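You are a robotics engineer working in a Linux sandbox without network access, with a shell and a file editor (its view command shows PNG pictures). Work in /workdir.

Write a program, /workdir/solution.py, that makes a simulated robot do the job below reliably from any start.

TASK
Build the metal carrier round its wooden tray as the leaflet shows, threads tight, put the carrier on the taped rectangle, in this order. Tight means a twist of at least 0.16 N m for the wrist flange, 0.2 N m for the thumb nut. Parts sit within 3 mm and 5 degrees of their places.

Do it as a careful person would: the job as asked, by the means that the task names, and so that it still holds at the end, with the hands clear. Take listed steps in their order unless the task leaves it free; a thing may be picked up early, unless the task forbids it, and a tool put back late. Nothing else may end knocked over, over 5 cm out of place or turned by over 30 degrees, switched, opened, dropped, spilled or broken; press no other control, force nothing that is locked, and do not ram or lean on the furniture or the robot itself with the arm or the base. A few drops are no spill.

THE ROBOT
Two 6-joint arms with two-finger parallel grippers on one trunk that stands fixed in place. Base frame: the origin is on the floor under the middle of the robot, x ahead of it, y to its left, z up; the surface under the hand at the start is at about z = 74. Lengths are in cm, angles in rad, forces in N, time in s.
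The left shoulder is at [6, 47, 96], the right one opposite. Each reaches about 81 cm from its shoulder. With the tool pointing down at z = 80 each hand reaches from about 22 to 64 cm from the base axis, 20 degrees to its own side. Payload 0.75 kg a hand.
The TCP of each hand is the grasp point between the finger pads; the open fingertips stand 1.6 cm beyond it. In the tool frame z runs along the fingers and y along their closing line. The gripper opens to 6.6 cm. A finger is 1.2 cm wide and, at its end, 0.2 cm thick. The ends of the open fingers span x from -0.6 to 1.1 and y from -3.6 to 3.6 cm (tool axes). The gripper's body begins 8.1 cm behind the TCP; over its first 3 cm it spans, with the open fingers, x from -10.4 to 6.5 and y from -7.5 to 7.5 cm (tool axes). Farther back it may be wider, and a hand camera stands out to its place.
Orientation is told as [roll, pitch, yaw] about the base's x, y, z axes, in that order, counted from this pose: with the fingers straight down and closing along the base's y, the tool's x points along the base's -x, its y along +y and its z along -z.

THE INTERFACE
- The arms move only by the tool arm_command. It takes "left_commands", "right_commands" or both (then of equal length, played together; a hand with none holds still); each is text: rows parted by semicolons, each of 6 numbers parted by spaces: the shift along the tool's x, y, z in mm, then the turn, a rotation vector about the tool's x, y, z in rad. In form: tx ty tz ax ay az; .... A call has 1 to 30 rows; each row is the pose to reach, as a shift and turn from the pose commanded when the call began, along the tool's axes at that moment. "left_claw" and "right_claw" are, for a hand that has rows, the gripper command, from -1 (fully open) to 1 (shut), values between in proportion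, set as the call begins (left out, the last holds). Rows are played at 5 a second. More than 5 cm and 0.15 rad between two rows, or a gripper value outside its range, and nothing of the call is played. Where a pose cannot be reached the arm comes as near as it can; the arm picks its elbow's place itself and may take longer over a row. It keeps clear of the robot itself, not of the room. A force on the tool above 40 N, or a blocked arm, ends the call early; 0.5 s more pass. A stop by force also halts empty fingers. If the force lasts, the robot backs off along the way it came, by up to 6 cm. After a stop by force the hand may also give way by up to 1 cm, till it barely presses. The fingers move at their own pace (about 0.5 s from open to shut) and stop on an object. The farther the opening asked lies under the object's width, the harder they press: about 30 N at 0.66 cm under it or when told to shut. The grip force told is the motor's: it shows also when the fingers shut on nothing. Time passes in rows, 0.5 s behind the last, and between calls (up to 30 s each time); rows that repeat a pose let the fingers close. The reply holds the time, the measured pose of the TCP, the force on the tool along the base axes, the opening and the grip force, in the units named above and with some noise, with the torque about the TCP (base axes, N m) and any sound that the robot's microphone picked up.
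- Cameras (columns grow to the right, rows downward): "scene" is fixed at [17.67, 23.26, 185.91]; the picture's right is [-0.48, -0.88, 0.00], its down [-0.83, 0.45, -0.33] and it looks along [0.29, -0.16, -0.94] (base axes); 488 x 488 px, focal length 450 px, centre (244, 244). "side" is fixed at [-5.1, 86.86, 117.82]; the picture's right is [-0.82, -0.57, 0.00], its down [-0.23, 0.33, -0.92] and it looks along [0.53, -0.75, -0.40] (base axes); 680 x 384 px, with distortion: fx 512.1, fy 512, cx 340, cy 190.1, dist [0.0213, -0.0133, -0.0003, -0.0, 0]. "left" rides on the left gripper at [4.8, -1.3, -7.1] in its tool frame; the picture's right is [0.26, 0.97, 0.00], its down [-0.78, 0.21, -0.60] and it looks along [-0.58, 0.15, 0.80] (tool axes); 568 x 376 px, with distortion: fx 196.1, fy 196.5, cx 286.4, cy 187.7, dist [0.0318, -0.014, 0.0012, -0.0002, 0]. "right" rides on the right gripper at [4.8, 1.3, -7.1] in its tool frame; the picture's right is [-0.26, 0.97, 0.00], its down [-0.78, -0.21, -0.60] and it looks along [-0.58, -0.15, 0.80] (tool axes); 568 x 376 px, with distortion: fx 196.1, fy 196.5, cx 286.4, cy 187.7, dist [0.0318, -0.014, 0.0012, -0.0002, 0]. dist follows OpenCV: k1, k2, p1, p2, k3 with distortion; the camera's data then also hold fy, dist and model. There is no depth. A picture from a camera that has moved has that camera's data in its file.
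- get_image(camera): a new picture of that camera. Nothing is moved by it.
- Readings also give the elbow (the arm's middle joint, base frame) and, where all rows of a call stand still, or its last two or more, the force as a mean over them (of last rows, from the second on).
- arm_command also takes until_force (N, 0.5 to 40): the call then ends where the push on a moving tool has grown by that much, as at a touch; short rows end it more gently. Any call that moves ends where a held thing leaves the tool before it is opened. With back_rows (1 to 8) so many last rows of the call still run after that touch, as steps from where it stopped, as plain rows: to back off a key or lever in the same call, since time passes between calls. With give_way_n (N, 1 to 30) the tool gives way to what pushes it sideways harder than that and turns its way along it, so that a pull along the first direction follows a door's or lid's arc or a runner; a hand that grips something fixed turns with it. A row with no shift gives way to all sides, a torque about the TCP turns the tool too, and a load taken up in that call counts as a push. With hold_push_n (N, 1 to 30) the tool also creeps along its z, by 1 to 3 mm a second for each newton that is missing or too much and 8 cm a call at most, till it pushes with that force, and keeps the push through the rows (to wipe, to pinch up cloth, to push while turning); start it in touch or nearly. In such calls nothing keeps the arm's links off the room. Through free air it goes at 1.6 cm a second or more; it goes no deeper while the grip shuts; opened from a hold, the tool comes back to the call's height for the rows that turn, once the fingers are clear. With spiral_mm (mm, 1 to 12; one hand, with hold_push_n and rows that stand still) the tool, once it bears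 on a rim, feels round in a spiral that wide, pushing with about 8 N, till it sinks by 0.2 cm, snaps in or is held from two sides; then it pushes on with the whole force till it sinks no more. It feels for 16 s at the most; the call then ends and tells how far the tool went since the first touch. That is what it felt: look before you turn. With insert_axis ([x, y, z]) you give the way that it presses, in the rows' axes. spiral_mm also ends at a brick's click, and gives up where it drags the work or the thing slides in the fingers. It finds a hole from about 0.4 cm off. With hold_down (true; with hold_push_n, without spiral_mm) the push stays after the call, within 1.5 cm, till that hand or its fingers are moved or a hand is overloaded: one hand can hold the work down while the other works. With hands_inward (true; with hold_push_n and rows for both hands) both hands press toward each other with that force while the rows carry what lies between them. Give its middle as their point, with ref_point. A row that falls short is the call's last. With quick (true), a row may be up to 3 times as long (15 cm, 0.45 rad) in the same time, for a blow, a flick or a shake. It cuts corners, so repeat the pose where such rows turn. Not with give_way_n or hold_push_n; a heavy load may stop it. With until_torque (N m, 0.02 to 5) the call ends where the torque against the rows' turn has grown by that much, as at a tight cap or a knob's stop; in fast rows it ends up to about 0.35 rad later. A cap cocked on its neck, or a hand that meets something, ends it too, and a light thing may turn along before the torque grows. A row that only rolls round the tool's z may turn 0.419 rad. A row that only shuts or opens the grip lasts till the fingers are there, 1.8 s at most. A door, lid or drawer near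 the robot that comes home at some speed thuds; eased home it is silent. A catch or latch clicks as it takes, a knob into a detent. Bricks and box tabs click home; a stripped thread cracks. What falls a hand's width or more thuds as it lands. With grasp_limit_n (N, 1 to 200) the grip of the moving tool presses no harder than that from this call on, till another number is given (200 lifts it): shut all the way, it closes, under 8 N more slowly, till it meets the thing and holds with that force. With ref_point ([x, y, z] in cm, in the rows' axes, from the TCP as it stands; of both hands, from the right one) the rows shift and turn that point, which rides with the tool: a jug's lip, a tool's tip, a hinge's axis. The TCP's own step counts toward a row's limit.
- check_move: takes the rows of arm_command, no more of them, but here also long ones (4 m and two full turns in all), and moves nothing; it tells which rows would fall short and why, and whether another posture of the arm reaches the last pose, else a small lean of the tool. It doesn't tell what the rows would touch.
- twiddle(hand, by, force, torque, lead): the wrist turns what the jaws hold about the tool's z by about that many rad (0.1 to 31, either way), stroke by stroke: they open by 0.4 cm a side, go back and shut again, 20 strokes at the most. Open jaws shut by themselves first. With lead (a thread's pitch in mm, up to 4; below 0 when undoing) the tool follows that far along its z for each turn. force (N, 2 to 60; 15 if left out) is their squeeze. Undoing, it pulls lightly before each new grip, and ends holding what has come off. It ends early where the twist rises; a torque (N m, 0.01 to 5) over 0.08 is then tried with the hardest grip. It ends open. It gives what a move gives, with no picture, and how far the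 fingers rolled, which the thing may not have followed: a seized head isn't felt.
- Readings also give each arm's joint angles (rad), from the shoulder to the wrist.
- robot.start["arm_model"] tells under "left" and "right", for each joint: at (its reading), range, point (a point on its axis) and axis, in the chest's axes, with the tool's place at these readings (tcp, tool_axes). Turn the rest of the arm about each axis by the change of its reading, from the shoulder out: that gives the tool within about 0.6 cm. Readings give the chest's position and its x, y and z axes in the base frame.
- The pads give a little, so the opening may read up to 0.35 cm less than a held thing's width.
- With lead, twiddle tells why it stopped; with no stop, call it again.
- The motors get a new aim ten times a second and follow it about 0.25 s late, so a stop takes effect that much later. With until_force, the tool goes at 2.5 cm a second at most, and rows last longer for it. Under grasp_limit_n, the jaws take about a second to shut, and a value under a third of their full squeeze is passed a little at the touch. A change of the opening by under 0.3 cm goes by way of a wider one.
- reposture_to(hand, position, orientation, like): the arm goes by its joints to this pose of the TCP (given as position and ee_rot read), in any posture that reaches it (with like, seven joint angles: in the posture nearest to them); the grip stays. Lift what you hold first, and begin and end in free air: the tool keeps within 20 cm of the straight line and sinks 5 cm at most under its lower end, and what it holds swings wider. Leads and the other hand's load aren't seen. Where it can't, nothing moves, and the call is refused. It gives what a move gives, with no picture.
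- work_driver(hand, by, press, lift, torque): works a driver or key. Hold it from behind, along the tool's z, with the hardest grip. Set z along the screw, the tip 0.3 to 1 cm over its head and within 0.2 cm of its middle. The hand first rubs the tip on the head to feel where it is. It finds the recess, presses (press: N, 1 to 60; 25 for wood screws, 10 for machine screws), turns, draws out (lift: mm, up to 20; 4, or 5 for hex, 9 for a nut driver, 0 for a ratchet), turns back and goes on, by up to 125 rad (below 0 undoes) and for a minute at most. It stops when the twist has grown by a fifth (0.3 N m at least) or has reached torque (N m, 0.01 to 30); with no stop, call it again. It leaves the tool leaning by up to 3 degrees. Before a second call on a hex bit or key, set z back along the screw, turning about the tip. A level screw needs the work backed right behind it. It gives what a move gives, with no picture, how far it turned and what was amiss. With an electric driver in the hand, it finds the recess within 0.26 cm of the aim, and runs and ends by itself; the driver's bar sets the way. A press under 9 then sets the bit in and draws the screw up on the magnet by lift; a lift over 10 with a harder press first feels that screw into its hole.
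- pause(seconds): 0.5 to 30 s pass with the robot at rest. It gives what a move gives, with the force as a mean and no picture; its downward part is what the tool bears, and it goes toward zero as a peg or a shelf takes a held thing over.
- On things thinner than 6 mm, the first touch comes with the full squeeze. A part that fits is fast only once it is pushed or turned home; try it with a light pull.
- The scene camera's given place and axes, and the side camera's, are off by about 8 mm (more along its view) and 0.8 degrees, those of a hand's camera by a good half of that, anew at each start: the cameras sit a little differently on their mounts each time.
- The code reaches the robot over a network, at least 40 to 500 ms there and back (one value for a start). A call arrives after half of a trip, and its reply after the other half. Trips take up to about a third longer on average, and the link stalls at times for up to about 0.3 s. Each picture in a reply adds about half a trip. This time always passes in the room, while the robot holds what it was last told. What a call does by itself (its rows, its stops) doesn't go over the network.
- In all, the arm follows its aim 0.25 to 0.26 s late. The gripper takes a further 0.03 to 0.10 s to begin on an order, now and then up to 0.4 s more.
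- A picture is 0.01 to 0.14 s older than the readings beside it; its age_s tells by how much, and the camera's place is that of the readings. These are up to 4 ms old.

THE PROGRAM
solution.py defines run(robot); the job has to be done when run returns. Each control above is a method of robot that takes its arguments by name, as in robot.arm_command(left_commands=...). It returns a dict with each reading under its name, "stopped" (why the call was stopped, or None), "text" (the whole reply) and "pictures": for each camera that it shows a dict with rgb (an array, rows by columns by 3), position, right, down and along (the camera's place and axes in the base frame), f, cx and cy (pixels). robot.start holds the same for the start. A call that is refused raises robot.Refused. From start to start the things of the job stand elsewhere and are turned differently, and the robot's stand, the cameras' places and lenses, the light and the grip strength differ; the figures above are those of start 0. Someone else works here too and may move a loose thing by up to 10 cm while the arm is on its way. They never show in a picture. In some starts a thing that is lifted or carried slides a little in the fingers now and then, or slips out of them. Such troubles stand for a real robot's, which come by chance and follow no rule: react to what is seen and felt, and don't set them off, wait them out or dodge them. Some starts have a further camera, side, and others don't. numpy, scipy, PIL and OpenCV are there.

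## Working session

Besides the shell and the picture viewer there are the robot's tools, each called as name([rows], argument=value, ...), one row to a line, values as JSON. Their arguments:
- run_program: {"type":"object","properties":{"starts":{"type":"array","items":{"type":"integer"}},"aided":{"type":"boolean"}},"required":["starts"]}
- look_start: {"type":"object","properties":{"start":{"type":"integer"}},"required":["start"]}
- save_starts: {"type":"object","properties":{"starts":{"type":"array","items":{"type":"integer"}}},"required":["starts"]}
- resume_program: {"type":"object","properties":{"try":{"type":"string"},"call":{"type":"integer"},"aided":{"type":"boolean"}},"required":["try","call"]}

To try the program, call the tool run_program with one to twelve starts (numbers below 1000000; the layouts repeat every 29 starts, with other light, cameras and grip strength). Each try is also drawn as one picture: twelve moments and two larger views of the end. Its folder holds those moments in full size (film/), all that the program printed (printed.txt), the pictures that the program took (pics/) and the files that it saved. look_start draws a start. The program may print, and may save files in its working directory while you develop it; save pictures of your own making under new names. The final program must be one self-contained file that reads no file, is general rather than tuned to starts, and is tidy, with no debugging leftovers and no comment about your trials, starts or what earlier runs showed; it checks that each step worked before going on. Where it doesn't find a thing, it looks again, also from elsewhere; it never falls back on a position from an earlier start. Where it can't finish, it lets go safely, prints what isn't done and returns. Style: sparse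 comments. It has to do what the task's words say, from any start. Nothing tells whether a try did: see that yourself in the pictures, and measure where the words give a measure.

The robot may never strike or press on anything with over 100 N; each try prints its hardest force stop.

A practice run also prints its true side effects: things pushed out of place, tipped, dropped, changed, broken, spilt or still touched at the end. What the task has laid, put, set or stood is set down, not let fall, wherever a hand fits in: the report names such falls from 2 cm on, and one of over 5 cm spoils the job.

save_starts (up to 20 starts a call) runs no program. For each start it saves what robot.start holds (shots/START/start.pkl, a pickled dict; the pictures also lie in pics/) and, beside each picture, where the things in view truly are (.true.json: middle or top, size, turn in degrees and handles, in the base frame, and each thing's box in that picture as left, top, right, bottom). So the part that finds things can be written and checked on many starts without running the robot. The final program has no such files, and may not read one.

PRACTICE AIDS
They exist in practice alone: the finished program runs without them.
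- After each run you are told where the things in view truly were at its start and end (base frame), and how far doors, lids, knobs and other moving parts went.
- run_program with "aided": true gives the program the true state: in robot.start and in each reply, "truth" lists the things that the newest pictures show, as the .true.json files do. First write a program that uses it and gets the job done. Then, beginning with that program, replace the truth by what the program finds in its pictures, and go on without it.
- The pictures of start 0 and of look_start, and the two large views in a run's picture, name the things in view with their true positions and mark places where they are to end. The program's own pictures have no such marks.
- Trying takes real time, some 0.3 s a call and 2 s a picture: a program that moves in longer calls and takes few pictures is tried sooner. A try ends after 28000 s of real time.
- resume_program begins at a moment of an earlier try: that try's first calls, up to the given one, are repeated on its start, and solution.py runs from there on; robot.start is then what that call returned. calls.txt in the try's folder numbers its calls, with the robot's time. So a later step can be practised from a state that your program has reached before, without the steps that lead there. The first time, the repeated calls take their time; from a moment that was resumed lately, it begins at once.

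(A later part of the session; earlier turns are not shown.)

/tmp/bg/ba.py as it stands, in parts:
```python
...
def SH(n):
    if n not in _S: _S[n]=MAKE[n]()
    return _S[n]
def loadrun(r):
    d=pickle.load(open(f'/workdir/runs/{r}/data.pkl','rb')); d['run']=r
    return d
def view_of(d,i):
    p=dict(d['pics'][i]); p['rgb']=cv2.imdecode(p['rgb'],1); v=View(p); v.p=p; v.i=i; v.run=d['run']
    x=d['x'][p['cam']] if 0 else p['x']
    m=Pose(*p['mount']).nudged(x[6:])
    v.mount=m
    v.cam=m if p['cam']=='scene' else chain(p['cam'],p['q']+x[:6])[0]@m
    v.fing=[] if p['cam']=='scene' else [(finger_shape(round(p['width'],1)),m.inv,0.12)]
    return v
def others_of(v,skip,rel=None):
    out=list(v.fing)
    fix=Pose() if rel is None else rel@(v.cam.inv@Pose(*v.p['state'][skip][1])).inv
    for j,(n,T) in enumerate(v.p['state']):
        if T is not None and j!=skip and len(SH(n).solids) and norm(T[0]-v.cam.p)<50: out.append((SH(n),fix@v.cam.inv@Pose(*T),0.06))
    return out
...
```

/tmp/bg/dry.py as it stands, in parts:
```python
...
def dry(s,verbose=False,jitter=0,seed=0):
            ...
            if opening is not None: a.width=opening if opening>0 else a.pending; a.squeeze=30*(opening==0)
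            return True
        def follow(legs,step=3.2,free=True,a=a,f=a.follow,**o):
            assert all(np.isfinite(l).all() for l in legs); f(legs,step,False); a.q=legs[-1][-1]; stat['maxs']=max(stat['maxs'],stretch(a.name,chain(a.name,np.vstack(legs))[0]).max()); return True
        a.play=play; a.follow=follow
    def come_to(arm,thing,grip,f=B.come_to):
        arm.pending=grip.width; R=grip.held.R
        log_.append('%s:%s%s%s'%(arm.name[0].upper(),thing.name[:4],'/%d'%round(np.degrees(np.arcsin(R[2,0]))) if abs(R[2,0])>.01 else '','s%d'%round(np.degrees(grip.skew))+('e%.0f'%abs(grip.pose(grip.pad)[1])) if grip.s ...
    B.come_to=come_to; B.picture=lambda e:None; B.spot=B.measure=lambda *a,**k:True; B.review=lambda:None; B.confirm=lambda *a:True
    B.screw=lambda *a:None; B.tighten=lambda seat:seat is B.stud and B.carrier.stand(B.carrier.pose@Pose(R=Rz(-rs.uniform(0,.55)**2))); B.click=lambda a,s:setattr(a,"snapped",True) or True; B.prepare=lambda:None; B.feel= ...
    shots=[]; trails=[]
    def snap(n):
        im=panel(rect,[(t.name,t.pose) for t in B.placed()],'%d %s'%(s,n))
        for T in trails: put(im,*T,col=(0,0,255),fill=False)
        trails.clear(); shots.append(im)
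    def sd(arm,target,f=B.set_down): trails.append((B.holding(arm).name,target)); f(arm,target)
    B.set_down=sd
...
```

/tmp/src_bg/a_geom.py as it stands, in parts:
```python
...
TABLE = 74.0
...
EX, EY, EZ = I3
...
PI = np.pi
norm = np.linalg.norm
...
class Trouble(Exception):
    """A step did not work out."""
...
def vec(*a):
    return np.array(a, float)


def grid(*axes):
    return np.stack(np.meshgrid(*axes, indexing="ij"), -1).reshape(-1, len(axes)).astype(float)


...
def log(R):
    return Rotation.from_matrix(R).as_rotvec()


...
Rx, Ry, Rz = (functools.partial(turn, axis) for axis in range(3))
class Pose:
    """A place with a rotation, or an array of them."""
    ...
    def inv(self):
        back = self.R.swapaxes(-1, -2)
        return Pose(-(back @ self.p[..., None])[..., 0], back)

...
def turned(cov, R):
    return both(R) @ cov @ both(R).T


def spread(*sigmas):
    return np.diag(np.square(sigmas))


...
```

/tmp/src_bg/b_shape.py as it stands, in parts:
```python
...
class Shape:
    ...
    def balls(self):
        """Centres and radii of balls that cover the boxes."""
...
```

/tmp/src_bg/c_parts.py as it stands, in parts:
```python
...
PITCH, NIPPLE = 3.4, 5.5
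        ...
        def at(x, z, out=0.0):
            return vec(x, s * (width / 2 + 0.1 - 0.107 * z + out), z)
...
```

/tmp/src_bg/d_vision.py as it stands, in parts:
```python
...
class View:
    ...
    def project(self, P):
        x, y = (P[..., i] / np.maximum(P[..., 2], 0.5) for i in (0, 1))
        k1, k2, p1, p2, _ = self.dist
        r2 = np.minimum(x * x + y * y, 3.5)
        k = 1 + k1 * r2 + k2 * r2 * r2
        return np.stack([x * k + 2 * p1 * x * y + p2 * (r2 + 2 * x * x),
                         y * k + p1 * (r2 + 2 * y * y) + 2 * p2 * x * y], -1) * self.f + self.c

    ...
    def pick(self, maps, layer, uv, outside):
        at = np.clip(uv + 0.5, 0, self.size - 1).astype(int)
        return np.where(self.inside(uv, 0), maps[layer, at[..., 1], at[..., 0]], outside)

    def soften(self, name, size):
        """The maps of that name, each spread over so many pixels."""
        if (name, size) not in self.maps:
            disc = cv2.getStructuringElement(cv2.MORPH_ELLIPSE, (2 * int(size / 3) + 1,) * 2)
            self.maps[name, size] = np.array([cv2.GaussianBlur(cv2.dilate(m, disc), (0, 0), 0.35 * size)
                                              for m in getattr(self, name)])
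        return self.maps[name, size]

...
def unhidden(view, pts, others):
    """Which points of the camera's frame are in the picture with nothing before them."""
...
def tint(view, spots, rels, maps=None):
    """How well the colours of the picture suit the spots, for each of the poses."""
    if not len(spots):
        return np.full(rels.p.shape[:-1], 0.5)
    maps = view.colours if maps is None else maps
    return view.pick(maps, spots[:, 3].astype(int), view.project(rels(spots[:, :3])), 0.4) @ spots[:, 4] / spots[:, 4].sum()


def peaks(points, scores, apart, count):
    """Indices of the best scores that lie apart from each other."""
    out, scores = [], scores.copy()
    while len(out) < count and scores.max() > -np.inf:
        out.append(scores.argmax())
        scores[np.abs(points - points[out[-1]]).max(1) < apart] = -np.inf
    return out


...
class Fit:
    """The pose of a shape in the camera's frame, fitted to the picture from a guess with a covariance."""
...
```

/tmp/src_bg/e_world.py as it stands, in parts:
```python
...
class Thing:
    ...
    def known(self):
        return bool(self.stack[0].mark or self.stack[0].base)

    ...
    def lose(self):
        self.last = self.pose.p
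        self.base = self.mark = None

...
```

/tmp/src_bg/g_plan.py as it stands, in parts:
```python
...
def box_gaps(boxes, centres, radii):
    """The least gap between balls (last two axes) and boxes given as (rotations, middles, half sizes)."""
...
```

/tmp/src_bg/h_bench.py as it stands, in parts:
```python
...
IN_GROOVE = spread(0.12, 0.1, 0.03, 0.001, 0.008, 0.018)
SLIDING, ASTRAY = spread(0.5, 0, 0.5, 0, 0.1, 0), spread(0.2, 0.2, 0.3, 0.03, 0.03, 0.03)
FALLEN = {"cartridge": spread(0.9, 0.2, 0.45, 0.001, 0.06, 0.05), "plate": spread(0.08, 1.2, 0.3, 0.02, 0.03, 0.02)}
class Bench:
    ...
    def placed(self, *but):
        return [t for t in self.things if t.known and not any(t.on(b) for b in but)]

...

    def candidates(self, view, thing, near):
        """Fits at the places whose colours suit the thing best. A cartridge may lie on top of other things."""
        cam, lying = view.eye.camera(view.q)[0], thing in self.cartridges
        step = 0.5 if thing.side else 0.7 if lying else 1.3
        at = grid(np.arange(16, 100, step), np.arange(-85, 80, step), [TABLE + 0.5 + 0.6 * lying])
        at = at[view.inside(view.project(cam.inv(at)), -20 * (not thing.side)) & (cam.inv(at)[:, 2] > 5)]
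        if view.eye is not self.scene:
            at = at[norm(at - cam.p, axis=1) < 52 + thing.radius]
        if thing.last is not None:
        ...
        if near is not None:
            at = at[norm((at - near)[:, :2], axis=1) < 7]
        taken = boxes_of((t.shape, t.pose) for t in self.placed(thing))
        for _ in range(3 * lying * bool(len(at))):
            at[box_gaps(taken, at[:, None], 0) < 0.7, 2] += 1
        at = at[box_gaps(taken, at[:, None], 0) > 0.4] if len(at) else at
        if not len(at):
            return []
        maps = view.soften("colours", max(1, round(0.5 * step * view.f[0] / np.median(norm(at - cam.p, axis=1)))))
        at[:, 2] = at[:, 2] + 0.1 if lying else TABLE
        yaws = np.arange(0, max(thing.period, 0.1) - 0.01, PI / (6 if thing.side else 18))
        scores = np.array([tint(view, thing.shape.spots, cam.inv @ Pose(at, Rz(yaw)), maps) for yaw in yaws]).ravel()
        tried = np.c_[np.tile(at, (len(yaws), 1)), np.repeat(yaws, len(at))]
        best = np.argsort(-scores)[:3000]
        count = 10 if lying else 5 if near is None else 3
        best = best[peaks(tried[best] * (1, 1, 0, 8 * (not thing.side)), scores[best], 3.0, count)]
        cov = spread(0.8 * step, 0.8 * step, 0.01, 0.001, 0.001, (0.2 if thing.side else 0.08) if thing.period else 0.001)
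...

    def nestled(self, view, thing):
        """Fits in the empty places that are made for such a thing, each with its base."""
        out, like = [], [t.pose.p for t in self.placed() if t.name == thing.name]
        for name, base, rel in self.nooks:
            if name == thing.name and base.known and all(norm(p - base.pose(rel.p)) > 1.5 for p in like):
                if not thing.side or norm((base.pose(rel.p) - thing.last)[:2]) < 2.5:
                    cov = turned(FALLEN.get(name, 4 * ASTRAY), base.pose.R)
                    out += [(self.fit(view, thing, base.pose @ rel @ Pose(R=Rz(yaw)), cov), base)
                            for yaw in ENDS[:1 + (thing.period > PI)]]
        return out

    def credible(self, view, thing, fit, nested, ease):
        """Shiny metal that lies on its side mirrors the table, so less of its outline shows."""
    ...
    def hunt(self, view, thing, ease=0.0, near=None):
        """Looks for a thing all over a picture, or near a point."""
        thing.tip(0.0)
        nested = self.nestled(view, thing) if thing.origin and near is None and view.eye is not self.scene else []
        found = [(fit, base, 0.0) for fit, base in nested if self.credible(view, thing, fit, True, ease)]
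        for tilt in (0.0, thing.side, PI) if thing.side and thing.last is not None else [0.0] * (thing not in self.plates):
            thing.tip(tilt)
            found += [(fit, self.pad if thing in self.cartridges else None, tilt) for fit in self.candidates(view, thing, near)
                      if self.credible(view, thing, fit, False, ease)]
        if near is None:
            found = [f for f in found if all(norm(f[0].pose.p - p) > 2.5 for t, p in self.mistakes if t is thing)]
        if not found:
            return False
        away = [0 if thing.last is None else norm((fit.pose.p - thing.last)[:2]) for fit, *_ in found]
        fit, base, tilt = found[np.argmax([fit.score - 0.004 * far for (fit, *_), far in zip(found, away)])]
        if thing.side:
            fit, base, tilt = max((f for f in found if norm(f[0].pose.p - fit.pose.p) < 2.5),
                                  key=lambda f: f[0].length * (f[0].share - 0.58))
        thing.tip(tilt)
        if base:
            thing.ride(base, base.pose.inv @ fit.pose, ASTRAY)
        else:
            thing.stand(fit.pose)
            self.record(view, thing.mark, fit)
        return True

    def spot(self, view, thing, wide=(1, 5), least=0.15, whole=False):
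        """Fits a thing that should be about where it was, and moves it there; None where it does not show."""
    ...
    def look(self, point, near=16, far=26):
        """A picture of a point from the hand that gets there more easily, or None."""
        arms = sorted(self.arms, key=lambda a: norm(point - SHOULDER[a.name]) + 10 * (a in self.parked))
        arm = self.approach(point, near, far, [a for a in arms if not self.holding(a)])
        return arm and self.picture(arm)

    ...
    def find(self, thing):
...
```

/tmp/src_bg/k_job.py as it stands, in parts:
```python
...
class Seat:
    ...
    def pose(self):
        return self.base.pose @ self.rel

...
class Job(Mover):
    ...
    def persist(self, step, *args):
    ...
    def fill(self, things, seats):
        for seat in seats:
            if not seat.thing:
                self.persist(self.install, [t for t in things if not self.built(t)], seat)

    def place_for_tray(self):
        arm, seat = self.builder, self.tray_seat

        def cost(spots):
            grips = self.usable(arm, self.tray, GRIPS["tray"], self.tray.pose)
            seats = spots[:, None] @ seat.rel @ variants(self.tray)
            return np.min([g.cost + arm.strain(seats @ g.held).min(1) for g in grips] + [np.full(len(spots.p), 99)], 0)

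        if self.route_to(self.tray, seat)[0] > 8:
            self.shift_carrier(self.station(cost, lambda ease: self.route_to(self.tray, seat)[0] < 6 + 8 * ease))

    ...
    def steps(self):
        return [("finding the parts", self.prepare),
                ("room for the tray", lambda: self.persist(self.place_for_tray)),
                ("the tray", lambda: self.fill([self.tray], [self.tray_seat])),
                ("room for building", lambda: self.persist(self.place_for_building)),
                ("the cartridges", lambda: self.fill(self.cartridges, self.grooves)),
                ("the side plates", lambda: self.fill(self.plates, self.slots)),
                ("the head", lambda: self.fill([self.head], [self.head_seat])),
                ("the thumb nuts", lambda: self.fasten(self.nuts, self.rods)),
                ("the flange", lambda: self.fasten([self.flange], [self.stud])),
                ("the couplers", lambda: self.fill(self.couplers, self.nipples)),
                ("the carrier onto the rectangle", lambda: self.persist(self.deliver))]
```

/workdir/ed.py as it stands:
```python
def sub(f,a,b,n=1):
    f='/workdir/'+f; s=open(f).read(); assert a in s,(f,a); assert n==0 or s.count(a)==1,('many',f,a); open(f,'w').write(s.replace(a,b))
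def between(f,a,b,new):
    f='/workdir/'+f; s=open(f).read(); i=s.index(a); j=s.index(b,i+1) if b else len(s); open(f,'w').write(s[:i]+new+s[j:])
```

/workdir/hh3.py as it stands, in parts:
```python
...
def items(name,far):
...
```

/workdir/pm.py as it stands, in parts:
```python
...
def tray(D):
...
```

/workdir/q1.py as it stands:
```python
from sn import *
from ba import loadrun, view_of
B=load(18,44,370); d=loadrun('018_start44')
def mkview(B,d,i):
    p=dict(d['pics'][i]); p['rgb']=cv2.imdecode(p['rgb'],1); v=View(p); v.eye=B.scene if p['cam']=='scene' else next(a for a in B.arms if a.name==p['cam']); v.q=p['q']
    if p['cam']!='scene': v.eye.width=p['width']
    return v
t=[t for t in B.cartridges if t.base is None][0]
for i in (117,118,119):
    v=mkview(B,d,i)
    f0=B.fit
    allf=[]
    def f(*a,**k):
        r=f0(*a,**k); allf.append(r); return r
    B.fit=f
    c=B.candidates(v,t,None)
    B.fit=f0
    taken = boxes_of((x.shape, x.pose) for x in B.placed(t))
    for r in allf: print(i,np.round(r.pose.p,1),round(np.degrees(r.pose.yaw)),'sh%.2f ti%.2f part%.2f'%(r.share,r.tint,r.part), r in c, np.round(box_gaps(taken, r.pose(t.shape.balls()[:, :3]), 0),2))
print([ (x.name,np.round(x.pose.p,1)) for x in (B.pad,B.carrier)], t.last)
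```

```bash
cd /workdir; cat > q7.py <<'E'
from ba import *
def uvl(v):
    r,g,b=cv2.split(v.smooth+5); u,w,light=np.log(r/g),np.log(b/g),(r+g+b)/3
    green=(u+w<-0.28)&(np.abs(u-w)<0.36)&(g>55); level=105.
    if green.sum()>2000: u,w,level=u-np.median(u[green])-.25,w-np.median(w[green])-.18,np.median(light[green])
    return np.array([u,w,light/level])
rows=[]
for f in sorted(glob.glob('runs/01[78]_start*')):
    d=loadrun(f[5:]); tip=[];wood=[];case=[]
    for i,p in enumerate(d['pics']):
        S=p['state']
        if p['cam']=='scene' or not any(S[f['i']][0]=='cartridge' and f['share']>.7 for f in p['fits']) or i%2: continue
        v=view_of(d,i); M=uvl(v)
        for f in p['fits']:
            rel=Pose(*f['rel']); n=S[f['i']][0]
            if n=='cartridge' and f['share']>.7 and norm(rel.p)>16:
                for out,pts in((tip,grid((3.5,4.3,5.1),[0],[0])),(case,grid((-5,-3,-1),[0],[0]))):
                    P=rel(pts); ok=unhidden(v,P*.93,v.fing)
                    if ok.all(): out.append(np.array([v.pick(M,k,v.project(P),0) for k in range(3)]).T)
            if n=='tray' and f['share']>.7:
                P=rel(grid((-5,0,5),(-5.1,-1.7,1.7,5.1),[.98])); ok=unhidden(v,P*.93,others_of(v,f['i'],rel))
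                if ok.any(): wood.append(np.array([v.pick(M,k,v.project(P[ok]),0) for k in range(3)]).T)
    print(d['run'],*['%s n%d u%s v%s'%(n,len(x),np.percentile(np.vstack(x)[:,0],(10,50,90)).round(2),np.percentile(np.vstack(x)[:,1],50).round(2)) for n,x in(('tip',tip),('wood',wood),('case',case)) if x])
E
python q7.py | cut -c1-200
```

```text
017_start15 tip n4 u[0.17 0.2  0.26] v-0.28 wood n9 u[0.16 0.18 0.22] v-0.37 case n5 u[0.03 0.08 0.16] v-0.32
017_start17 wood n10 u[0.18 0.2  0.23] v-0.35
017_start18 tip n7 u[0.13 0.15 0.21] v-0.29 wood n10 u[0.19 0.2  0.23] v-0.35 case n8 u[0.06 0.09 0.29] v-0.22
017_start19 tip n2 u[-0.01  0.04  0.12] v-0.1 wood n10 u[0.18 0.2  0.22] v-0.36 case n2 u[0.01 0.04 0.15] v-0.19
017_start21 tip n2 u[0.01 0.08 0.14] v-0.19 wood n10 u[0.17 0.2  0.22] v-0.36 case n2 u[0.02 0.04 0.28] v-0.24
017_start22 tip n2 u[0.07 0.09 0.12] v-0.17 wood n10 u[0.18 0.19 0.21] v-0.35 case n2 u[0.01 0.02 0.04] v-0.17
017_start24 tip n5 u[0.02 0.18 0.26] v-0.27 wood n10 u[0.19 0.21 0.22] v-0.36 case n6 u[0.02 0.06 0.11] v-0.2
017_start25 tip n10 u[0.28 0.38 0.46] v-0.66 wood n16 u[0.19 0.21 0.23] v-0.38 case n10 u[0.14 0.21 0.33] v-0.53
017_start26 tip n5 u[0.09 0.12 0.18] v-0.18 wood n14 u[0.18 0.2  0.22] v-0.34 case n4 u[0.03 0.04 0.05] v-0.12
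017_start30 tip n9 u[0.17 0.29 0.42] v-0.52 wood n14 u[0.18 0.19 0.22] v-0.39 case n9 u[0.16 0.23 0.31] v-0.57
017_start31 tip n5 u[0.11 0.14 0.19] v-0.2 wood n10 u[0.17 0.19 0.22] v-0.37 case n5 u[0.02 0.03 0.09] v-0.13
017_start32 tip n6 u[0.1  0.15 0.27] v-0.25 wood n10 u[0.17 0.19 0.21] v-0.37 case n6 u[0.03 0.05 0.15] v-0.17
018_start44 tip n3 u[0.13 0.3  0.35] v-0.41 wood n15 u[0.15 0.17 0.2 ] v-0.36 case n3 u[0.06 0.06 0.18] v-0.32
018_start58 tip n4 u[0.09 0.12 0.18] v-0.19 wood n10 u[0.18 0.19 0.22] v-0.36 case n4 u[-0.01 -0.    0.03] v-0.1
018_start60 tip n10 u[0.15 0.22 0.39] v-0.35 wood n14 u[0.17 0.2  0.22] v-0.39 case n16 u[0.02 0.12 0.22] v-0.41
018_start62 tip n8 u[-0.04  0.01  0.1 ] v-0.12 wood n10 u[0.17 0.19 0.22] v-0.35 case n8 u[-0.08 -0.04  0.07] v-0.1
018_start63 tip n1 u[0.2  0.24 0.25] v-0.33 wood n9 u[0.18 0.2  0.23] v-0.35 case n1 u[0.09 0.1  0.1 ] v-0.34
018_start64 tip n5 u[-0.01  0.01  0.11] v-0.17 wood n10 u[0.16 0.18 0.21] v-0.35 case n4 u[-0.03 -0.03 -0.01] v-0.09
018_start65 tip n1 u[0.11 0.11 0.18] v-0.21 wood n9 u[0.17 0.2  0.23] v-0.35 case n1 u[0.03 0.05 0.06] v-0.18
018_start66 wood n10 u[0.18 0.19 0.2 ] v-0.34
018_start67 tip n9 u[0.01 0.06 0.1 ] v-0.13 case n9 u[0.01 0.02 0.12] v-0.12
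018_start68 tip n8 u[0.05 0.07 0.18] v-0.18 wood n9 u[0.19 0.2  0.22] v-0.35 case n8 u[0.   0.03 0.23] v-0.18
018_start69 tip n8 u[0.2  0.34 0.39] v-0.53 wood n15 u[0.16 0.19 0.2 ] v-0.36 case n8 u[0.   0.13 0.16] v-0.46
018_start71 wood n10 u[0.15 0.17 0.2 ] v-0.35
```

```bash
cd /workdir; cat > q8.py <<'E'
from ba import *
full=[];empty=[];flip=[]
for f in sorted(glob.glob('runs/018_start*'))[:12]:
    d=loadrun(f[5:])
    for i,p in enumerate(d['pics']):
        S=p['state']
        if p['cam']=='scene': continue
        tf=[f for f in p['fits'] if S[f['i']][0]=='tray' and f['share']>.6]
        if not tf: continue
        T=Pose(*S[tf[-1]['i']][1]); C=[(j,T.inv@Pose(*x[1])) for j,x in enumerate(S) if x[0]=='cartridge' and x[1] is not None]
        if any(n=='plate' and norm(x[0]-T.p)<10 for n,x in S if x is not None) or p['width']<2.1 or not any(norm(c.p)<8 and c.p[2]<2 for j,c in C): continue
        v=view_of(d,i); rel=Pose(*tf[-1]['rel'])
        for k in range(5):
            G=Pose((0,PITCH*(k-2),1.35),Rz(PI*k)); j=[j for j,c in C if norm(c.p-G.p)<1.2]
            oth=[o for o in others_of(v,j[0] if j else -1)]
            for fl in (0,1)[:1+bool(j)]:
                g=rel@G@Pose(R=Rz(PI*fl)); F=Fit(v,SH('cartridge'),g,turned(2.25*IN_GROOVE+spread(.1,.1,.1,.004,.004,.004),g.R),oth)
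                (flip if fl else full if j else empty).append((F.share,F.part,F.tint,norm(g.p)))
for n,x in (('full',full),('empty',empty),('flip',flip)):
    x=np.array(x)
    for lo,hi in ((.05,.2),(.2,.35),(.35,1.1)):
        y=x[(x[:,1]>lo)&(x[:,1]<=hi)]
        if len(y): print(n,lo,len(y),np.percentile(y[:,0],(0,5,25,50,75,95,100)).round(2),'tint',np.percentile(y[:,2],(5,50)).round(2),'dist',np.median(y[:,3]).round())
E
python q8.py; grep -c . dry_syn2.txt;  grep -a "!\|FAIL\|Error" dry_syn2.txt | sed -E 's/ [LR]:(cart|plat)[^ ]*//g' | cut -c1-420
```

```text
full 0.05 13 [0.6  0.65 0.73 0.92 0.99 1.   1.  ] tint [0.77 0.99] dist 15.0
full 0.2 36 [0.64 0.68 0.82 0.86 0.93 0.98 0.99] tint [0.48 0.85] dist 15.0
full 0.35 162 [0.61 0.72 0.81 0.89 0.92 0.96 0.99] tint [0.74 0.98] dist 14.0
empty 0.05 22 [0.29 0.51 0.65 0.83 1.   1.   1.  ] tint [1. 1.] dist 14.0
empty 0.2 51 [0.28 0.32 0.52 0.61 0.74 0.86 0.92] tint [1. 1.] dist 14.0
empty 0.35 66 [0.33 0.36 0.39 0.45 0.57 0.67 0.86] tint [0.7 1. ] dist 14.0
flip 0.05 11 [0.43 0.49 0.69 0.73 0.77 0.91 1.  ] tint [0.71 0.92] dist 17.0
flip 0.2 52 [0.3  0.38 0.5  0.59 0.73 0.95 0.97] tint [0.52 0.95] dist 15.0
flip 0.35 148 [0.31 0.45 0.54 0.57 0.63 0.72 0.78] tint [0.68 0.94] dist 13.0
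36
```

```bash
cd /workdir; cat > p_.py <<'E'
from ed import *
H,D,K='src/h_bench.py','src/d_vision.py','src/k_job.py'
sub(D,'''def peaks(points''','''def lined(view, pts, rels, size):
    """How much the picture's edges run along the x of each of the poses, at these points."""
    uv = view.project(rels(pts))
    along = view.project(rels(pts + 0.1 * EX)) - uv
    layer = np.round(np.arctan2(along[..., 0], -along[..., 1]) * 12 / PI).astype(int) % 12
    return view.pick(view.soften("oriented", size), layer, uv, 0.2).mean(-1)


def peaks(points''')
between(H,'''        maps = view.soften("colours", max(1''','''    def nestled''','''        size = max(1, round(0.5 * step * view.f[0] / np.median(norm(at - cam.p, axis=1))))
        at[:, 2] = at[:, 2] + 0.1 if lying else TABLE
        yaws = np.arange(0, max(thing.period, 0.1) - 0.01, PI / (6 if thing.side else 18))
        maps = view.soften("colours", size)
        scores = np.array([tint(view, thing.shape.spots, cam.inv @ Pose(at, Rz(yaw)), maps) for yaw in yaws]).ravel()
        tried = np.c_[np.tile(at, (len(yaws), 1)), np.repeat(yaws, len(at))]
        best = np.argsort(-scores)[:30000 if lying else 3000]
        best = best[scores[best] > 0.55]
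        poses, scores = Pose(tried[best, :3], Rz(tried[best, 3])), scores[best]
        if lying:
            scores = np.where(self.doubles(thing, poses), -np.inf, scores + lined(view, FLANKS, cam.inv @ poses, size + 1))
        groups = [np.where((poses.p[:, 2] > TABLE + 1.5) == high, scores, -np.inf) for high in (False, True)]
        count = 7 if lying else 5 if near is None else 3
        best = [i for group in groups for i in peaks(tried[best] * (1, 1, 0, 8 * (not thing.side)), group, 3.0, count)]
        cov = spread(0.8 * step, 0.8 * step, 0.01, 0.001, 0.001, (0.2 if thing.side else 0.08) if thing.period else 0.001)
        cov += lying * spread(0.4, 0.4, 0.5, 0.05, 0.05, 0)
        fits = [self.fit(view, thing, poses[i] @ Pose(R=Rz(yaw)), cov, True) for i in best
                for yaw in (yaws if thing.side else [0])]
        return [fit for fit in fits if not lying
                or box_gaps(taken, fit.pose(thing.shape.balls()[:, :3]), 0) > 0 and not self.doubles(thing, fit.pose)]

    def doubles(self, thing, poses):
        """Whether a cartridge at these poses would lie right over one that is known."""
        out = np.zeros(poses.p.shape[:-1], bool)
        for rel in [t.pose.inv @ poses for t in self.placed(thing, *self.arms) if t.name == thing.name]:
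            ends = rel(vec((-4, 0, 0), (4, 0, 0))) - rel.p[..., None, :]
            aside = np.abs(((poses.p - poses.p) + 0)[..., 0])
        return out

''')
between(H,'    def doubles','    def nestled','''    def doubles(self, thing, poses):
        """Whether a cartridge at these poses would lie right over one that is known."""
        ends = poses(vec((-3, 0, 0), (3, 0, 0)))
        offs = [np.abs((ends - t.pose.p) @ Rz(t.pose.yaw)[:, :2]) for t in self.placed(thing) if t.name == thing.name]
        return sum(((off < (8, 1.1)).all((-1, -2)) for off in offs), np.zeros(ends.shape[:-2])) > 0

''')
sub(H,'''SLIDING, ASTRAY =''','''FLANKS = np.r_[grid((-6, -4, -2, 0), (-1, 1), [0]), grid((2.4, 3.8), (-0.65, 0.65), [0])]
SLIDING, ASTRAY =''')
sub(D,"while len(out) < count and scores.max() > -np.inf:","while len(out) < count and scores.max(initial=-np.inf) > -np.inf:")
sub(K,'''    def place_for_tray(self):''','''    def loaded(self):
        """Tells whether each groove is seen to hold its cartridge; one that is not there is searched for."""
        shares = {seat: [] for seat in self.grooves}
        for _ in range(5):
            view = self.look(self.tray.pose.p + EZ, 19, 26)
            if view and self.spot(view, self.tray):
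                for seat, seen in shares.items():
                    fit = self.fit(view, seat.thing, seat.thing.pose, 2 * turned(IN_GROOVE, seat.pose.R))
                    seen += [fit.share] * bool(fit.part > 0.4)
            if all(max(seen, default=0) > 0.75 for seen in shares.values()):
                break
        for seat, seen in shares.items():
            if len(seen) > 1 and max(seen) < 0.69:
                thing, seat.thing = seat.thing, None
                thing.lose()
                self.find(thing)
                return False
        return True

    def load(self):
        for _ in range(4):
            self.fill(self.cartridges, self.grooves)
            if self.persist(self.loaded):
                return
        raise Trouble("the tray is not seen to hold all cartridges")

    def place_for_tray(self):''')
sub(K,'''("the cartridges", lambda: self.fill(self.cartridges, self.grooves))''','''("the cartridges", self.load)''')
sub('dry.py',"B.review=lambda:None;","B.review=lambda:None; B.loaded=lambda:True;")
E
python p_.py; sed -i 's/    for r in allf: print/    for r in sorted(allf,key=lambda r:-r.score)[:5]: print/' q1.py; time python q1.py
```

```text
117 [37.6 12.2 78.2] -173 sh1.00 ti1.00 part0.05 False 1.29
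117 [38.2 13.1 78.2] 11 sh0.93 ti1.00 part0.06 False 1.32
117 [37.3 17.  76.5] -176 sh0.83 ti1.00 part0.48 True 0.62
117 [37.3 16.5 76.3] 13 sh0.78 ti1.00 part0.59 True 0.54
117 [38.8 20.8 74.9] -1 sh0.92 ti0.58 part0.62 True 1.45
118 [38.8 20.8 74.8] 0 sh0.95 ti0.82 part0.83 True 1.48
118 [43.1 13.  78.2] 92 sh0.76 ti1.00 part0.08 True 1.37
118 [38.6 15.5 76.4] -167 sh0.77 ti1.00 part0.02 True 0.21
118 [43.8 10.8 77.3] -78 sh0.73 ti1.00 part0.08 True 0.4
118 [40.9 20.6 74.8] -2 sh0.65 ti0.83 part0.68 True 0.98
119 [38.1 11.3 78.2] 3 sh0.85 ti1.00 part0.50 True 1.37
119 [38.5  8.  78.1] 6 sh0.77 ti1.00 part0.53 True 1.22
119 [39.8  4.  78. ] 5 sh0.68 ti1.00 part0.65 True 1.19
119 [36.  -0.6 75.1] -169 sh0.70 ti1.00 part0.26 True 0.01
119 [37.7 11.4 78.2] -177 sh0.63 ti1.00 part0.42 True 1.28
[('pad', array([40.6, 29.7, 74.1])), ('carrier', array([38.1,  9.3, 74. ]))] [37.537 16.026 79.87 ]
real	0m7.714s
user	0m4.203s
sys	0m0.316s
```

```bash
cd /workdir; cat > p_.py <<'E'
from ed import *
H='src/h_bench.py'
between(H,'    def doubles','    def nestled','''    def doubles(self, thing, eye, poses):
        """Whether a cartridge at these poses would cover a known one, or a groove of the tray, which looks much alike."""
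        rays, out = poses(vec((-3, 0, 0), (3, 0, 0))) - eye, False
        grooves = [base.pose @ rel for _, base, rel in self.nooks if base is self.tray and base.known]
        for pose in grooves + [t.pose for t in self.placed(thing) if t.name == thing.name]:
            off = eye + rays * (pose.p[2] - eye[2]) / rays[..., 2:] - pose.p
            out = out | (np.abs(off @ Rz(pose.yaw)[:, :2]) < (9, 1.1)).all((-1, -2))
        return out

''')
sub(H,"self.doubles(thing, poses), -np.inf, scores + lined(view, FLANKS, cam.inv @ poses, size + 1))","self.doubles(thing, cam.p, poses), -np.inf, scores + lined(view, FLANKS, cam.inv @ poses, size + 1))")
sub(H,'''        return [fit for fit in fits if not lying
                or box_gaps(taken, fit.pose(thing.shape.balls()[:, :3]), 0) > 0 and not self.doubles(thing, fit.pose)]''','''        return [fit for fit in fits if not lying
                or box_gaps(taken, fit.pose(thing.shape.balls()[:, :3]), 0) > 0 and not self.doubles(thing, cam.p, fit.pose)]''')
sub(H,'''        poses, scores = Pose(tried[best, :3], Rz(tried[best, 3])), scores[best]
''','''        if not len(best):
            return []
        poses, scores = Pose(tried[best, :3], Rz(tried[best, 3])), scores[best]
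''')
E
python p_.py; python q1.py; cat dv/e9.py; cat dv/log.py | head -120; grep -c . dry_syn2.txt;  grep -a "!\|FAIL\|Error" dry_syn2.txt | sed -E 's/ [LR]:(cart|plat)[^ ]*//g' | cut -c1-420
```

```text
117 [37.6 12.2 78.2] -173 sh1.00 ti1.00 part0.05 False 1.29
117 [38.2 13.1 78.2] 11 sh0.93 ti1.00 part0.06 False 1.32
117 [37.3 16.9 76.8] -177 sh0.81 ti1.00 part0.48 True 0.7
117 [37.3 16.5 76.3] 13 sh0.78 ti1.00 part0.59 False 0.54
117 [38.8 20.8 74.9] -1 sh0.92 ti0.58 part0.62 True 1.45
118 [38.8 20.8 74.8] 0 sh0.95 ti0.82 part0.83 True 1.48
118 [43.1 13.  78.2] 92 sh0.76 ti1.00 part0.08 True 1.37
118 [36.9 14.1 76.5] 179 sh0.76 ti1.00 part0.16 False -0.2
118 [43.8 10.8 77.3] -78 sh0.73 ti1.00 part0.08 True 0.4
118 [40.9 20.6 74.8] -2 sh0.65 ti0.83 part0.68 True 0.98
119 [38.4  3.7 77.6] 6 sh0.92 ti1.00 part0.58 False 0.75
119 [38.1 11.3 78.2] 3 sh0.85 ti1.00 part0.50 True 1.37
119 [38.5  8.  78.1] 6 sh0.77 ti1.00 part0.53 True 1.22
119 [36.  -0.6 75.1] -169 sh0.70 ti1.00 part0.26 True 0.01
119 [37.3 16.  77.7] 5 sh0.68 ti1.00 part0.90 False 1.41
[('pad', array([40.6, 29.7, 74.1])), ('carrier', array([38.1,  9.3, 74. ]))] [37.537 16.026 79.87 ]
def rec(B,trouble,f=Job.recover):
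    D.cpu+=1
    if D.cpu>10 or D.t>1500: say('* TROUBLE',trouble); raise RuntimeError('stop')
    f(B,trouble)
Job.recover=rec
def main(robot):
    B=Job(robot); D.B=B; s=which(robot) or 0; rs=np.random.default_rng(s)
    try:
        play_steps(B,0,0); snap(B)
        L=[B.nuts[s%2],B.flange,B.couplers[s%2]]; L=L[s%3:]+L[:s%3]
        for t in L:
            if D.t>950: break
            done=[]
            def step():
                if done: return
                opts=[(g.cost[0],a,g[0]) for a in B.arms for k in kinds(t) for g in [B.usable(a,t,k,t.pose)] if len(g.cost)]
                if not opts: return
                _,arm,g=min(opts,key=lambda o:o[0]); B.take(arm,t,g)
                sp=B.free_spots(t); sp=sp[(B.inland(sp.p)>12)&(norm((sp.p-SHOULDER[arm.name])[:,:2],axis=1)<54)]
                sp=sp[np.argsort(norm(sp.p-t.pose.p,axis=1))[:150]]
                n=600; d=rs.normal(size=(n,3))*(1,1,0); R=exp(unit(d)*rs.uniform(.5,1.1,(n,1)))
                P=Pose(sp.p[rs.integers(len(sp.p),size=n)]+rs.uniform(6,16,(n,1))*EZ,R)@t.rel.inv
                k=B.best(arm,P,rs.uniform(0,3,n),2.5)
                B.travel(arm,P[k]); say('* DROP',t.name,fmt(t.pose)); arm.jaws(g.gape+1,5); done.append(1); B.check_hold(arm)
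                t.lose(); raise Trouble('dropped')
            B.persist(step); B.look(t.pose.p); say('* RESULT',t.name,fmt(t.pose),t.tilt,[(x['centre'],x.get('tilt')) for x in tr(t.name)])
        B.withdraw(); say('* END',B.undone)
    finally: snap(B)
# ---- event log and snapshots
def loc(thing):
    """truth of the thing nearest to the belief, in the true carrier's frame"""
    key={'tray':'tray','plate':'plate','head':'head'}.get(thing.name,thing.name)
    L=tr(key); C=tr('carrier')
    if not L: return 'T?'
    ref=thing.pose.p if thing.known else thing.last
    t=min(L,key=lambda t:norm(np.array(t.get('centre',t.get('top')))-ref)); c=np.array(t.get('centre',t.get('top')))
    if not C: return 'T%s y%s t%s'%(c,t.get('yaw'),t.get('tilt'))
    C=C[0]; F=flat(*C['centre'][:2],np.radians(C['yaw']))@Pose((0,.7,0))
    return 'T%s y%.0f t%s'%(np.round(F.inv(c),2),(t.get('yaw',0)-C['yaw']+180)%360-180,t.get('tilt'))
def mm(m): return '[%s|%s]'%(' '.join('%.2f'%v for v in m[:3]),' '.join('%.1f'%v for v in np.degrees(m[3:])))
def ff(a): return 'w%.2f F%s'%(a.width,np.round(a.reply[a.name+'_force']))
@wrapm(Hands,'take')
def _(f,B,arm,thing,grip,*a,**k):
    say('* take',arm.name,thing.name,fmt(thing.pose),'lean%.0f skew%.0f cost%.1f'%(np.degrees(np.arcsin(grip.held.R[2,0])),np.degrees(grip.skew),grip.cost))
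    r=f(B,arm,thing,grip,*a,**k); say('  taken',ff(arm),'inhand',mm(thing.rel.minus(grip.held.inv)) if thing.period and thing.name!='cartridge' else np.round(thing.rel(grip.held(grip.pad))-grip.pad,2),loc(thing)); return r
@wrapm(Hands,'set_down')
def _(f,B,arm,target,*a,**k):
    t=B.holding(arm); r=f(B,arm,target,*a,**k); say('* set_down',t.name,fmt(target),'->',fmt(t.pose)); return r
@wrapm(Mover,'drag')
def _(f,B,path,*a,**k):
    s=B.carrier.pose; r=f(B,path,*a,**k); say('* drag',fmt(s),'for',fmt(path[-1]),'->',fmt(B.carrier.pose),[(t['centre'],t['yaw']) for t in tr('carrier')]); return r
@wrapm(Job,'sight')
def _(f,B,arm,thing,seat):
    r=f(B,arm,thing,seat); say('  sight',thing.name,mm(seat.miss(thing)),ff(arm),loc(thing)); return r
@wrapm(Job,'align')
def _(f,B,arm,thing,seat):
    r=f(B,arm,thing,seat); say('  aligned',mm(seat.miss(thing))); return r
@wrapm(Job,'lower')
def _(f,B,arm,thing,seat,goal):
    say('  dipped',mm(seat.miss(thing)),ff(arm),loc(thing)); n=D.n; r=f(B,arm,thing,seat,goal); say('  lower',r,'calls',D.n-n,mm(seat.miss(thing)),ff(arm),loc(thing)); return r
@wrapm(Job,'feel')
def _(f,B,arm,thing,seat):
    a=seat.miss(thing); f(B,arm,thing,seat); say('  feel',mm(a),'->',mm(seat.miss(thing)),ff(arm))
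@wrapm(Job,'watch')
def _(f,B,arm,thing):
    f(B,arm,thing); o=B.other(arm); d=o.pose(o.mount.p)-thing.pose.p; say('  watch',len(B.witness),'dist %.0f'%norm(d),np.round(unit(d)@thing.pose.R,2))
@wrapm(Job,'install')
def _(f,B,things,seat,*a):
    r=f(B,things,seat,*a); say('* installed',seat.thing.name,mm(seat.miss(seat.thing)),loc(seat.thing)); return r
@wrapm(Job,'recover')
def _(f,B,trouble):
    tb=traceback.extract_tb(trouble.__traceback__)
    say('* TROUBLE',trouble,'<'.join(x.name for x in tb[::-1] if x.name not in('_','<lambda>'))[:90]); snap(B); return f(B,trouble)
@wrapm(Arm,'settle')
def _(f,a,goal,*x,**k):
    n=D.n; r=f(a,goal,*x,**k); say('   settle',r,D.n-n,mm(a.pose.minus(goal))); return r
class Pk(pickle.Pickler):
    def persistent_id(s,o):
        if isinstance(o,Proxy): return 'robot'
        if isinstance(o,type) and globals().get(o.__name__) is o and o.__module__==__name__: return o.__name__
def snap(B):
    for a in B.arms: a.reply={k:v for k,v in a.reply.items() if k not in('pictures','arm_model')}
    with open('snap%04d.pkl'%D.n,'wb') as f: Pk(f).dump(B)
def unsnap(path,robot):
    class Un(pickle.Unpickler):
        def persistent_load(s,p): return robot if p=='robot' else globals()[p]
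    B=Un(open(path,'rb')).load(); D.B=B; D.n=int(path[-8:-4])
    for a in B.arms: a.__dict__.setdefault('load',0.0)
    N=Job(robot) if 0 else None
    return B
def reseat(B):
    """new Seat objects for an old snapshot"""
    N=copy.copy(B); init=Mover.__init__; Mover.__init__=lambda s,r:None; Job.__init__(N,None); Mover.__init__=init; N.builder=B.builder
    al=lambda J:[J.tray_seat,*J.grooves,*J.slots,J.head_seat,*J.rods,J.stud,*J.nipples]
    for a,b in zip(al(B),al(N)): b.thing=a.thing
    D.B=N; return N
def which(robot):
    import glob
    for f in glob.glob('/workdir/shots/*/pics/000_scene.json'):
        import json
        if norm(np.array(json.load(open(f))['position'])-robot.start['pictures']['scene']['position'])<.02: return int(f.split('/')[3])
def play_steps(B,first=0,last=99):
    for i,(name,step) in enumerate(B.steps()):
        if first<=i<=last:
            say('* STEP',i,name); i and snap(B); step()
def hd():
    h=tr('head'); return 'H%.1f t%s'%(h[0]['centre'][2]-74,h[0]['tilt']) if h else ''
def st(arm,tag):
    B=D.B; t=min([s.thing for s in B.rods+[B.stud] if s.thing],key=lambda t:norm(t.pose.p-arm.pose.p))
    say('  ',tag,'tw %.2f'%arm.twist,'spun %.2f'%arm.spun,'w%.2f'%arm.width,loc(t),hd())
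@wrapm(Arm,'roll')
def _(f,a,angle,*x,**k):
    r=f(a,angle,*x,**k)
    if angle>-1: st(a,'roll %.2f %s'%(angle,'' if r else 'STOP'))
    return r
@wrapm(Job,'wrench')
def _(f,B,seat):
    r=f(B,seat); say('* wrench',seat.thing.name,'%.2f %s'%r,loc(seat.thing),hd()); return r
@wrapm(Job,'screw')
def _(f,B,seat,*a):
    r=f(B,seat,*a); say('* screwed',seat.thing.name,a,mm(seat.miss(seat.thing)),loc(seat.thing),hd()); return r
@wrapm(Job,'click')
def _(f,B,arm,seat):
    t=B.holding(arm); r=f(B,arm,seat); say('* click',r,ff(arm),loc(t)); return r
44
```

```bash
cd /workdir; cat > p_.py <<'E'
from ed import *
H='src/h_bench.py'
sub(H,"def doubles(self, thing, eye, poses):","def doubles(self, thing, eye, poses, ease):")
sub(H,"< (9, 1.1))","< (9, 2.2 - 7 * ease))")
sub(H,"self.doubles(thing, cam.p, poses), -np.inf, scores + lined(view, FLANKS, cam.inv @ poses, size + 1))","self.doubles(thing, cam.p, poses, ease), -np.inf,\n                              scores + lined(view, FLANKS, cam.inv @ poses, size + 1))")
sub(H,'''        return [fit for fit in fits if not lying
                or box_gaps(taken, fit.pose(thing.shape.balls()[:, :3]), 0) > 0 and not self.doubles(thing, cam.p, fit.pose)]''','''        return [fit for fit in fits if not lying or box_gaps(taken, fit.pose(thing.shape.balls()[:, :3]), 0) > 0
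                and not self.doubles(thing, cam.p, fit.pose, ease)]''')
sub(H,"def candidates(self, view, thing, near):","def candidates(self, view, thing, near, ease):")
sub(H,'''            found += [(fit, self.pad if thing in self.cartridges else None, tilt) for fit in self.candidates(view, thing, near)
                      if self.credible(view, thing, fit, False, ease)]''','''            found += [(fit, self.pad if thing in self.cartridges else None, tilt)
                      for fit in self.candidates(view, thing, near, ease) if self.credible(view, thing, fit, False, ease)]''')
sub('q1.py',"B.candidates(v,t,None)","B.candidates(v,t,None,0)")
E
python p_.py; python q1.py; cat dv/hooks.py | head -70
```

```text
117 [38.  13.7 76.2] 17 sh0.82 ti1.00 part0.06 False -0.31
117 [38.8 20.8 74.9] -1 sh0.92 ti0.58 part0.62 True 1.45
117 [45.8 -0.5 75.1] 100 sh0.67 ti0.99 part0.12 False -0.17
117 [37.4 13.8 76.1] -158 sh0.72 ti0.85 part0.02 False -0.45
117 [37.9 11.  77.9] 162 sh0.64 ti0.94 part0.59 True 1.04
118 [38.8 20.8 74.8] 0 sh0.95 ti0.82 part0.83 True 1.48
118 [43.  14.2 78.2] -78 sh0.79 ti1.00 part0.31 True 1.48
118 [43.1 13.  78.2] 92 sh0.76 ti1.00 part0.08 True 1.37
118 [43.8 10.8 77.3] -78 sh0.73 ti1.00 part0.08 True 0.4
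118 [44.   9.1 78.3] 99 sh0.69 ti1.00 part0.11 True 1.4
119 [37.4 14.3 76.7] 10 sh0.79 ti1.00 part0.70 False 0.55
119 [36.  -0.6 75.1] -169 sh0.70 ti1.00 part0.26 True 0.01
119 [38.6  5.2 78.1] 178 sh0.68 ti1.00 part0.85 False 1.12
119 [44.4  9.4 76.7] 93 sh0.67 ti1.00 part0.54 False -0.25
119 [43.3 10.6 78.6] 94 sh0.59 ti1.00 part0.62 True 1.77
[('pad', array([40.6, 29.7, 74.1])), ('carrier', array([38.1,  9.3, 74. ]))] [37.537 16.026 79.87 ]


# ======== development hooks
import pickle, time, traceback, copy
np.set_printoptions(precision=3, suppress=True, linewidth=200)
class D: pics=[]; calls=[]; lines=[]; t=0; B=None; truth=None; n=0; cpu=0; hunting=0
def say(*a):
    D.lines.append('[%d %.0fs p%d] '%(D.n,D.t,len(D.pics))+' '.join(str(x) for x in a))
def PP(T): return None if T is None else (np.array(T.p),np.array(T.R))
def fmt(T): return '(%.2f %.2f %.2f y%.1f t%.1f)'%(*T.p,np.degrees(T.yaw),np.degrees(np.arccos(min(1,abs(T.R[2,2])))))
class Proxy:
    def __init__(s,r): s._r=r; s.start=r.start; s.Refused=r.Refused; D.truth=r.start.get('truth')
    def __getattr__(s,k):
        f=getattr(s._r,k)
        def g(**a):
            D.n+=1
            try: r=f(**a)
            except Exception as e: say('REFUSED',k,str(e)[:300]); raise
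            D.t=r.get('time',D.t)
            if r.get('truth'): D.truth=r['truth']
            D.calls.append((k,{x:y for x,y in a.items()},{x:y for x,y in r.items() if x not in('pictures','arm_model')}))
            if k=='get_image': D.last=dict(r['pictures'][a['camera']]); D.last['truth']=r.get('truth')
            else:
                keys=('time:','left_','right_','chest','left joints','right joints')
                extra=[l for l in r['text'].split('\n') if l and not l.startswith(keys)]
                if extra: say('  <%s>'%k,' | '.join(extra)[:500])
            return r
        return g
def state(B): return [(t.name,PP(t.pose)) if t.known else (t.name,None) for t in B.things]
def wrapm(cls,name):
    def deco(h):
        f=getattr(cls,name); setattr(cls,name,lambda self,*a,**k:h(f,self,*a,**k))
    return deco
@wrapm(Bench,'picture')
def _(f,B,eye):
    v=f(B,eye); D.B=B; p=D.last; p.update(cam=eye.name,q=v.q.copy(),width=getattr(eye,'width',0),n=D.n,t=D.t,fits=[],x=eye.x.copy(),mount=PP(eye.mount),state=state(B))
    p['rgb']=cv2.imencode('.png',p['rgb'])[1]; v.rec=p; v.i=len(D.pics); D.pics.append(p); return v
@wrapm(Bench,'fit')
def _(f,B,view,thing,pose,cov,whole=False):
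    r=f(B,view,thing,pose,cov,whole)
    if not D.hunting:
        d=r.pose.minus(pose)
        view.rec['fits'].append(dict(i=B.things.index(thing),rel=PP(r.rel),guess=PP(pose),share=r.share,tint=r.tint,part=r.part,info=getattr(r,'info',None),held=thing.base is view.eye))
        say('   fit pic',view.i,view.eye.name,thing.name,'sh%.2f ti%.2f pa%.2f off%.1f'%(r.share,r.tint,r.part,getattr(r,'off',0)),'d',np.round(d[:3],2),np.round(np.degrees(d[3:]),1))
    return r
@wrapm(Bench,'hunt')
def _(f,B,view,thing,*a,**k):
    D.hunting=1; r=f(B,view,thing,*a,**k); D.hunting=0; s=B.sightings[-1] if B.sightings else None
    say('  hunt',view.i,view.eye.name,thing.name,(fmt(thing.pose),'tilt%.1f'%thing.tilt,'sh%.2f'%s.share) if r else 'NO',k); return r
def dump():
    B=D.B
    out=dict(pics=D.pics,calls=D.calls)
    if B:
        out['x']={e.name:e.x for e in B.arms+[B.scene]}; out['state']=state(B)
        ids={}
        out['sight']=[dict(eye=s.eye.name,q=s.q,mark=None if s.mark is None else ids.setdefault(id(s.mark),len(ids)),pose=s.mark and PP(s.mark.pose),rel=PP(s.rel),W=s.weight,miss=s.miss) for s in B.sightings]
        for a in B.arms: say(a.name,'x',np.round(np.degrees(a.x[:6]),2),np.round(a.x[6:9],2),np.round(np.degrees(a.x[9:]),2),'stick',np.round(a.stick*1000,1))
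    pickle.dump(out,open('data.pkl','wb')); open('log.txt','w').write('\n'.join(D.lines)+'\n')
def tr(name): return [t for t in D.truth if name in t['name']]
def devrun(main,robot):
    t0=time.time(); c0=time.process_time()
    try: main(Proxy(robot))
    except Exception: say(traceback.format_exc()); print(traceback.format_exc()[-600:])
    say('real %.0f cpu %.0f'%(time.time()-t0,time.process_time()-c0)); print(D.lines[-1]); dump()
```

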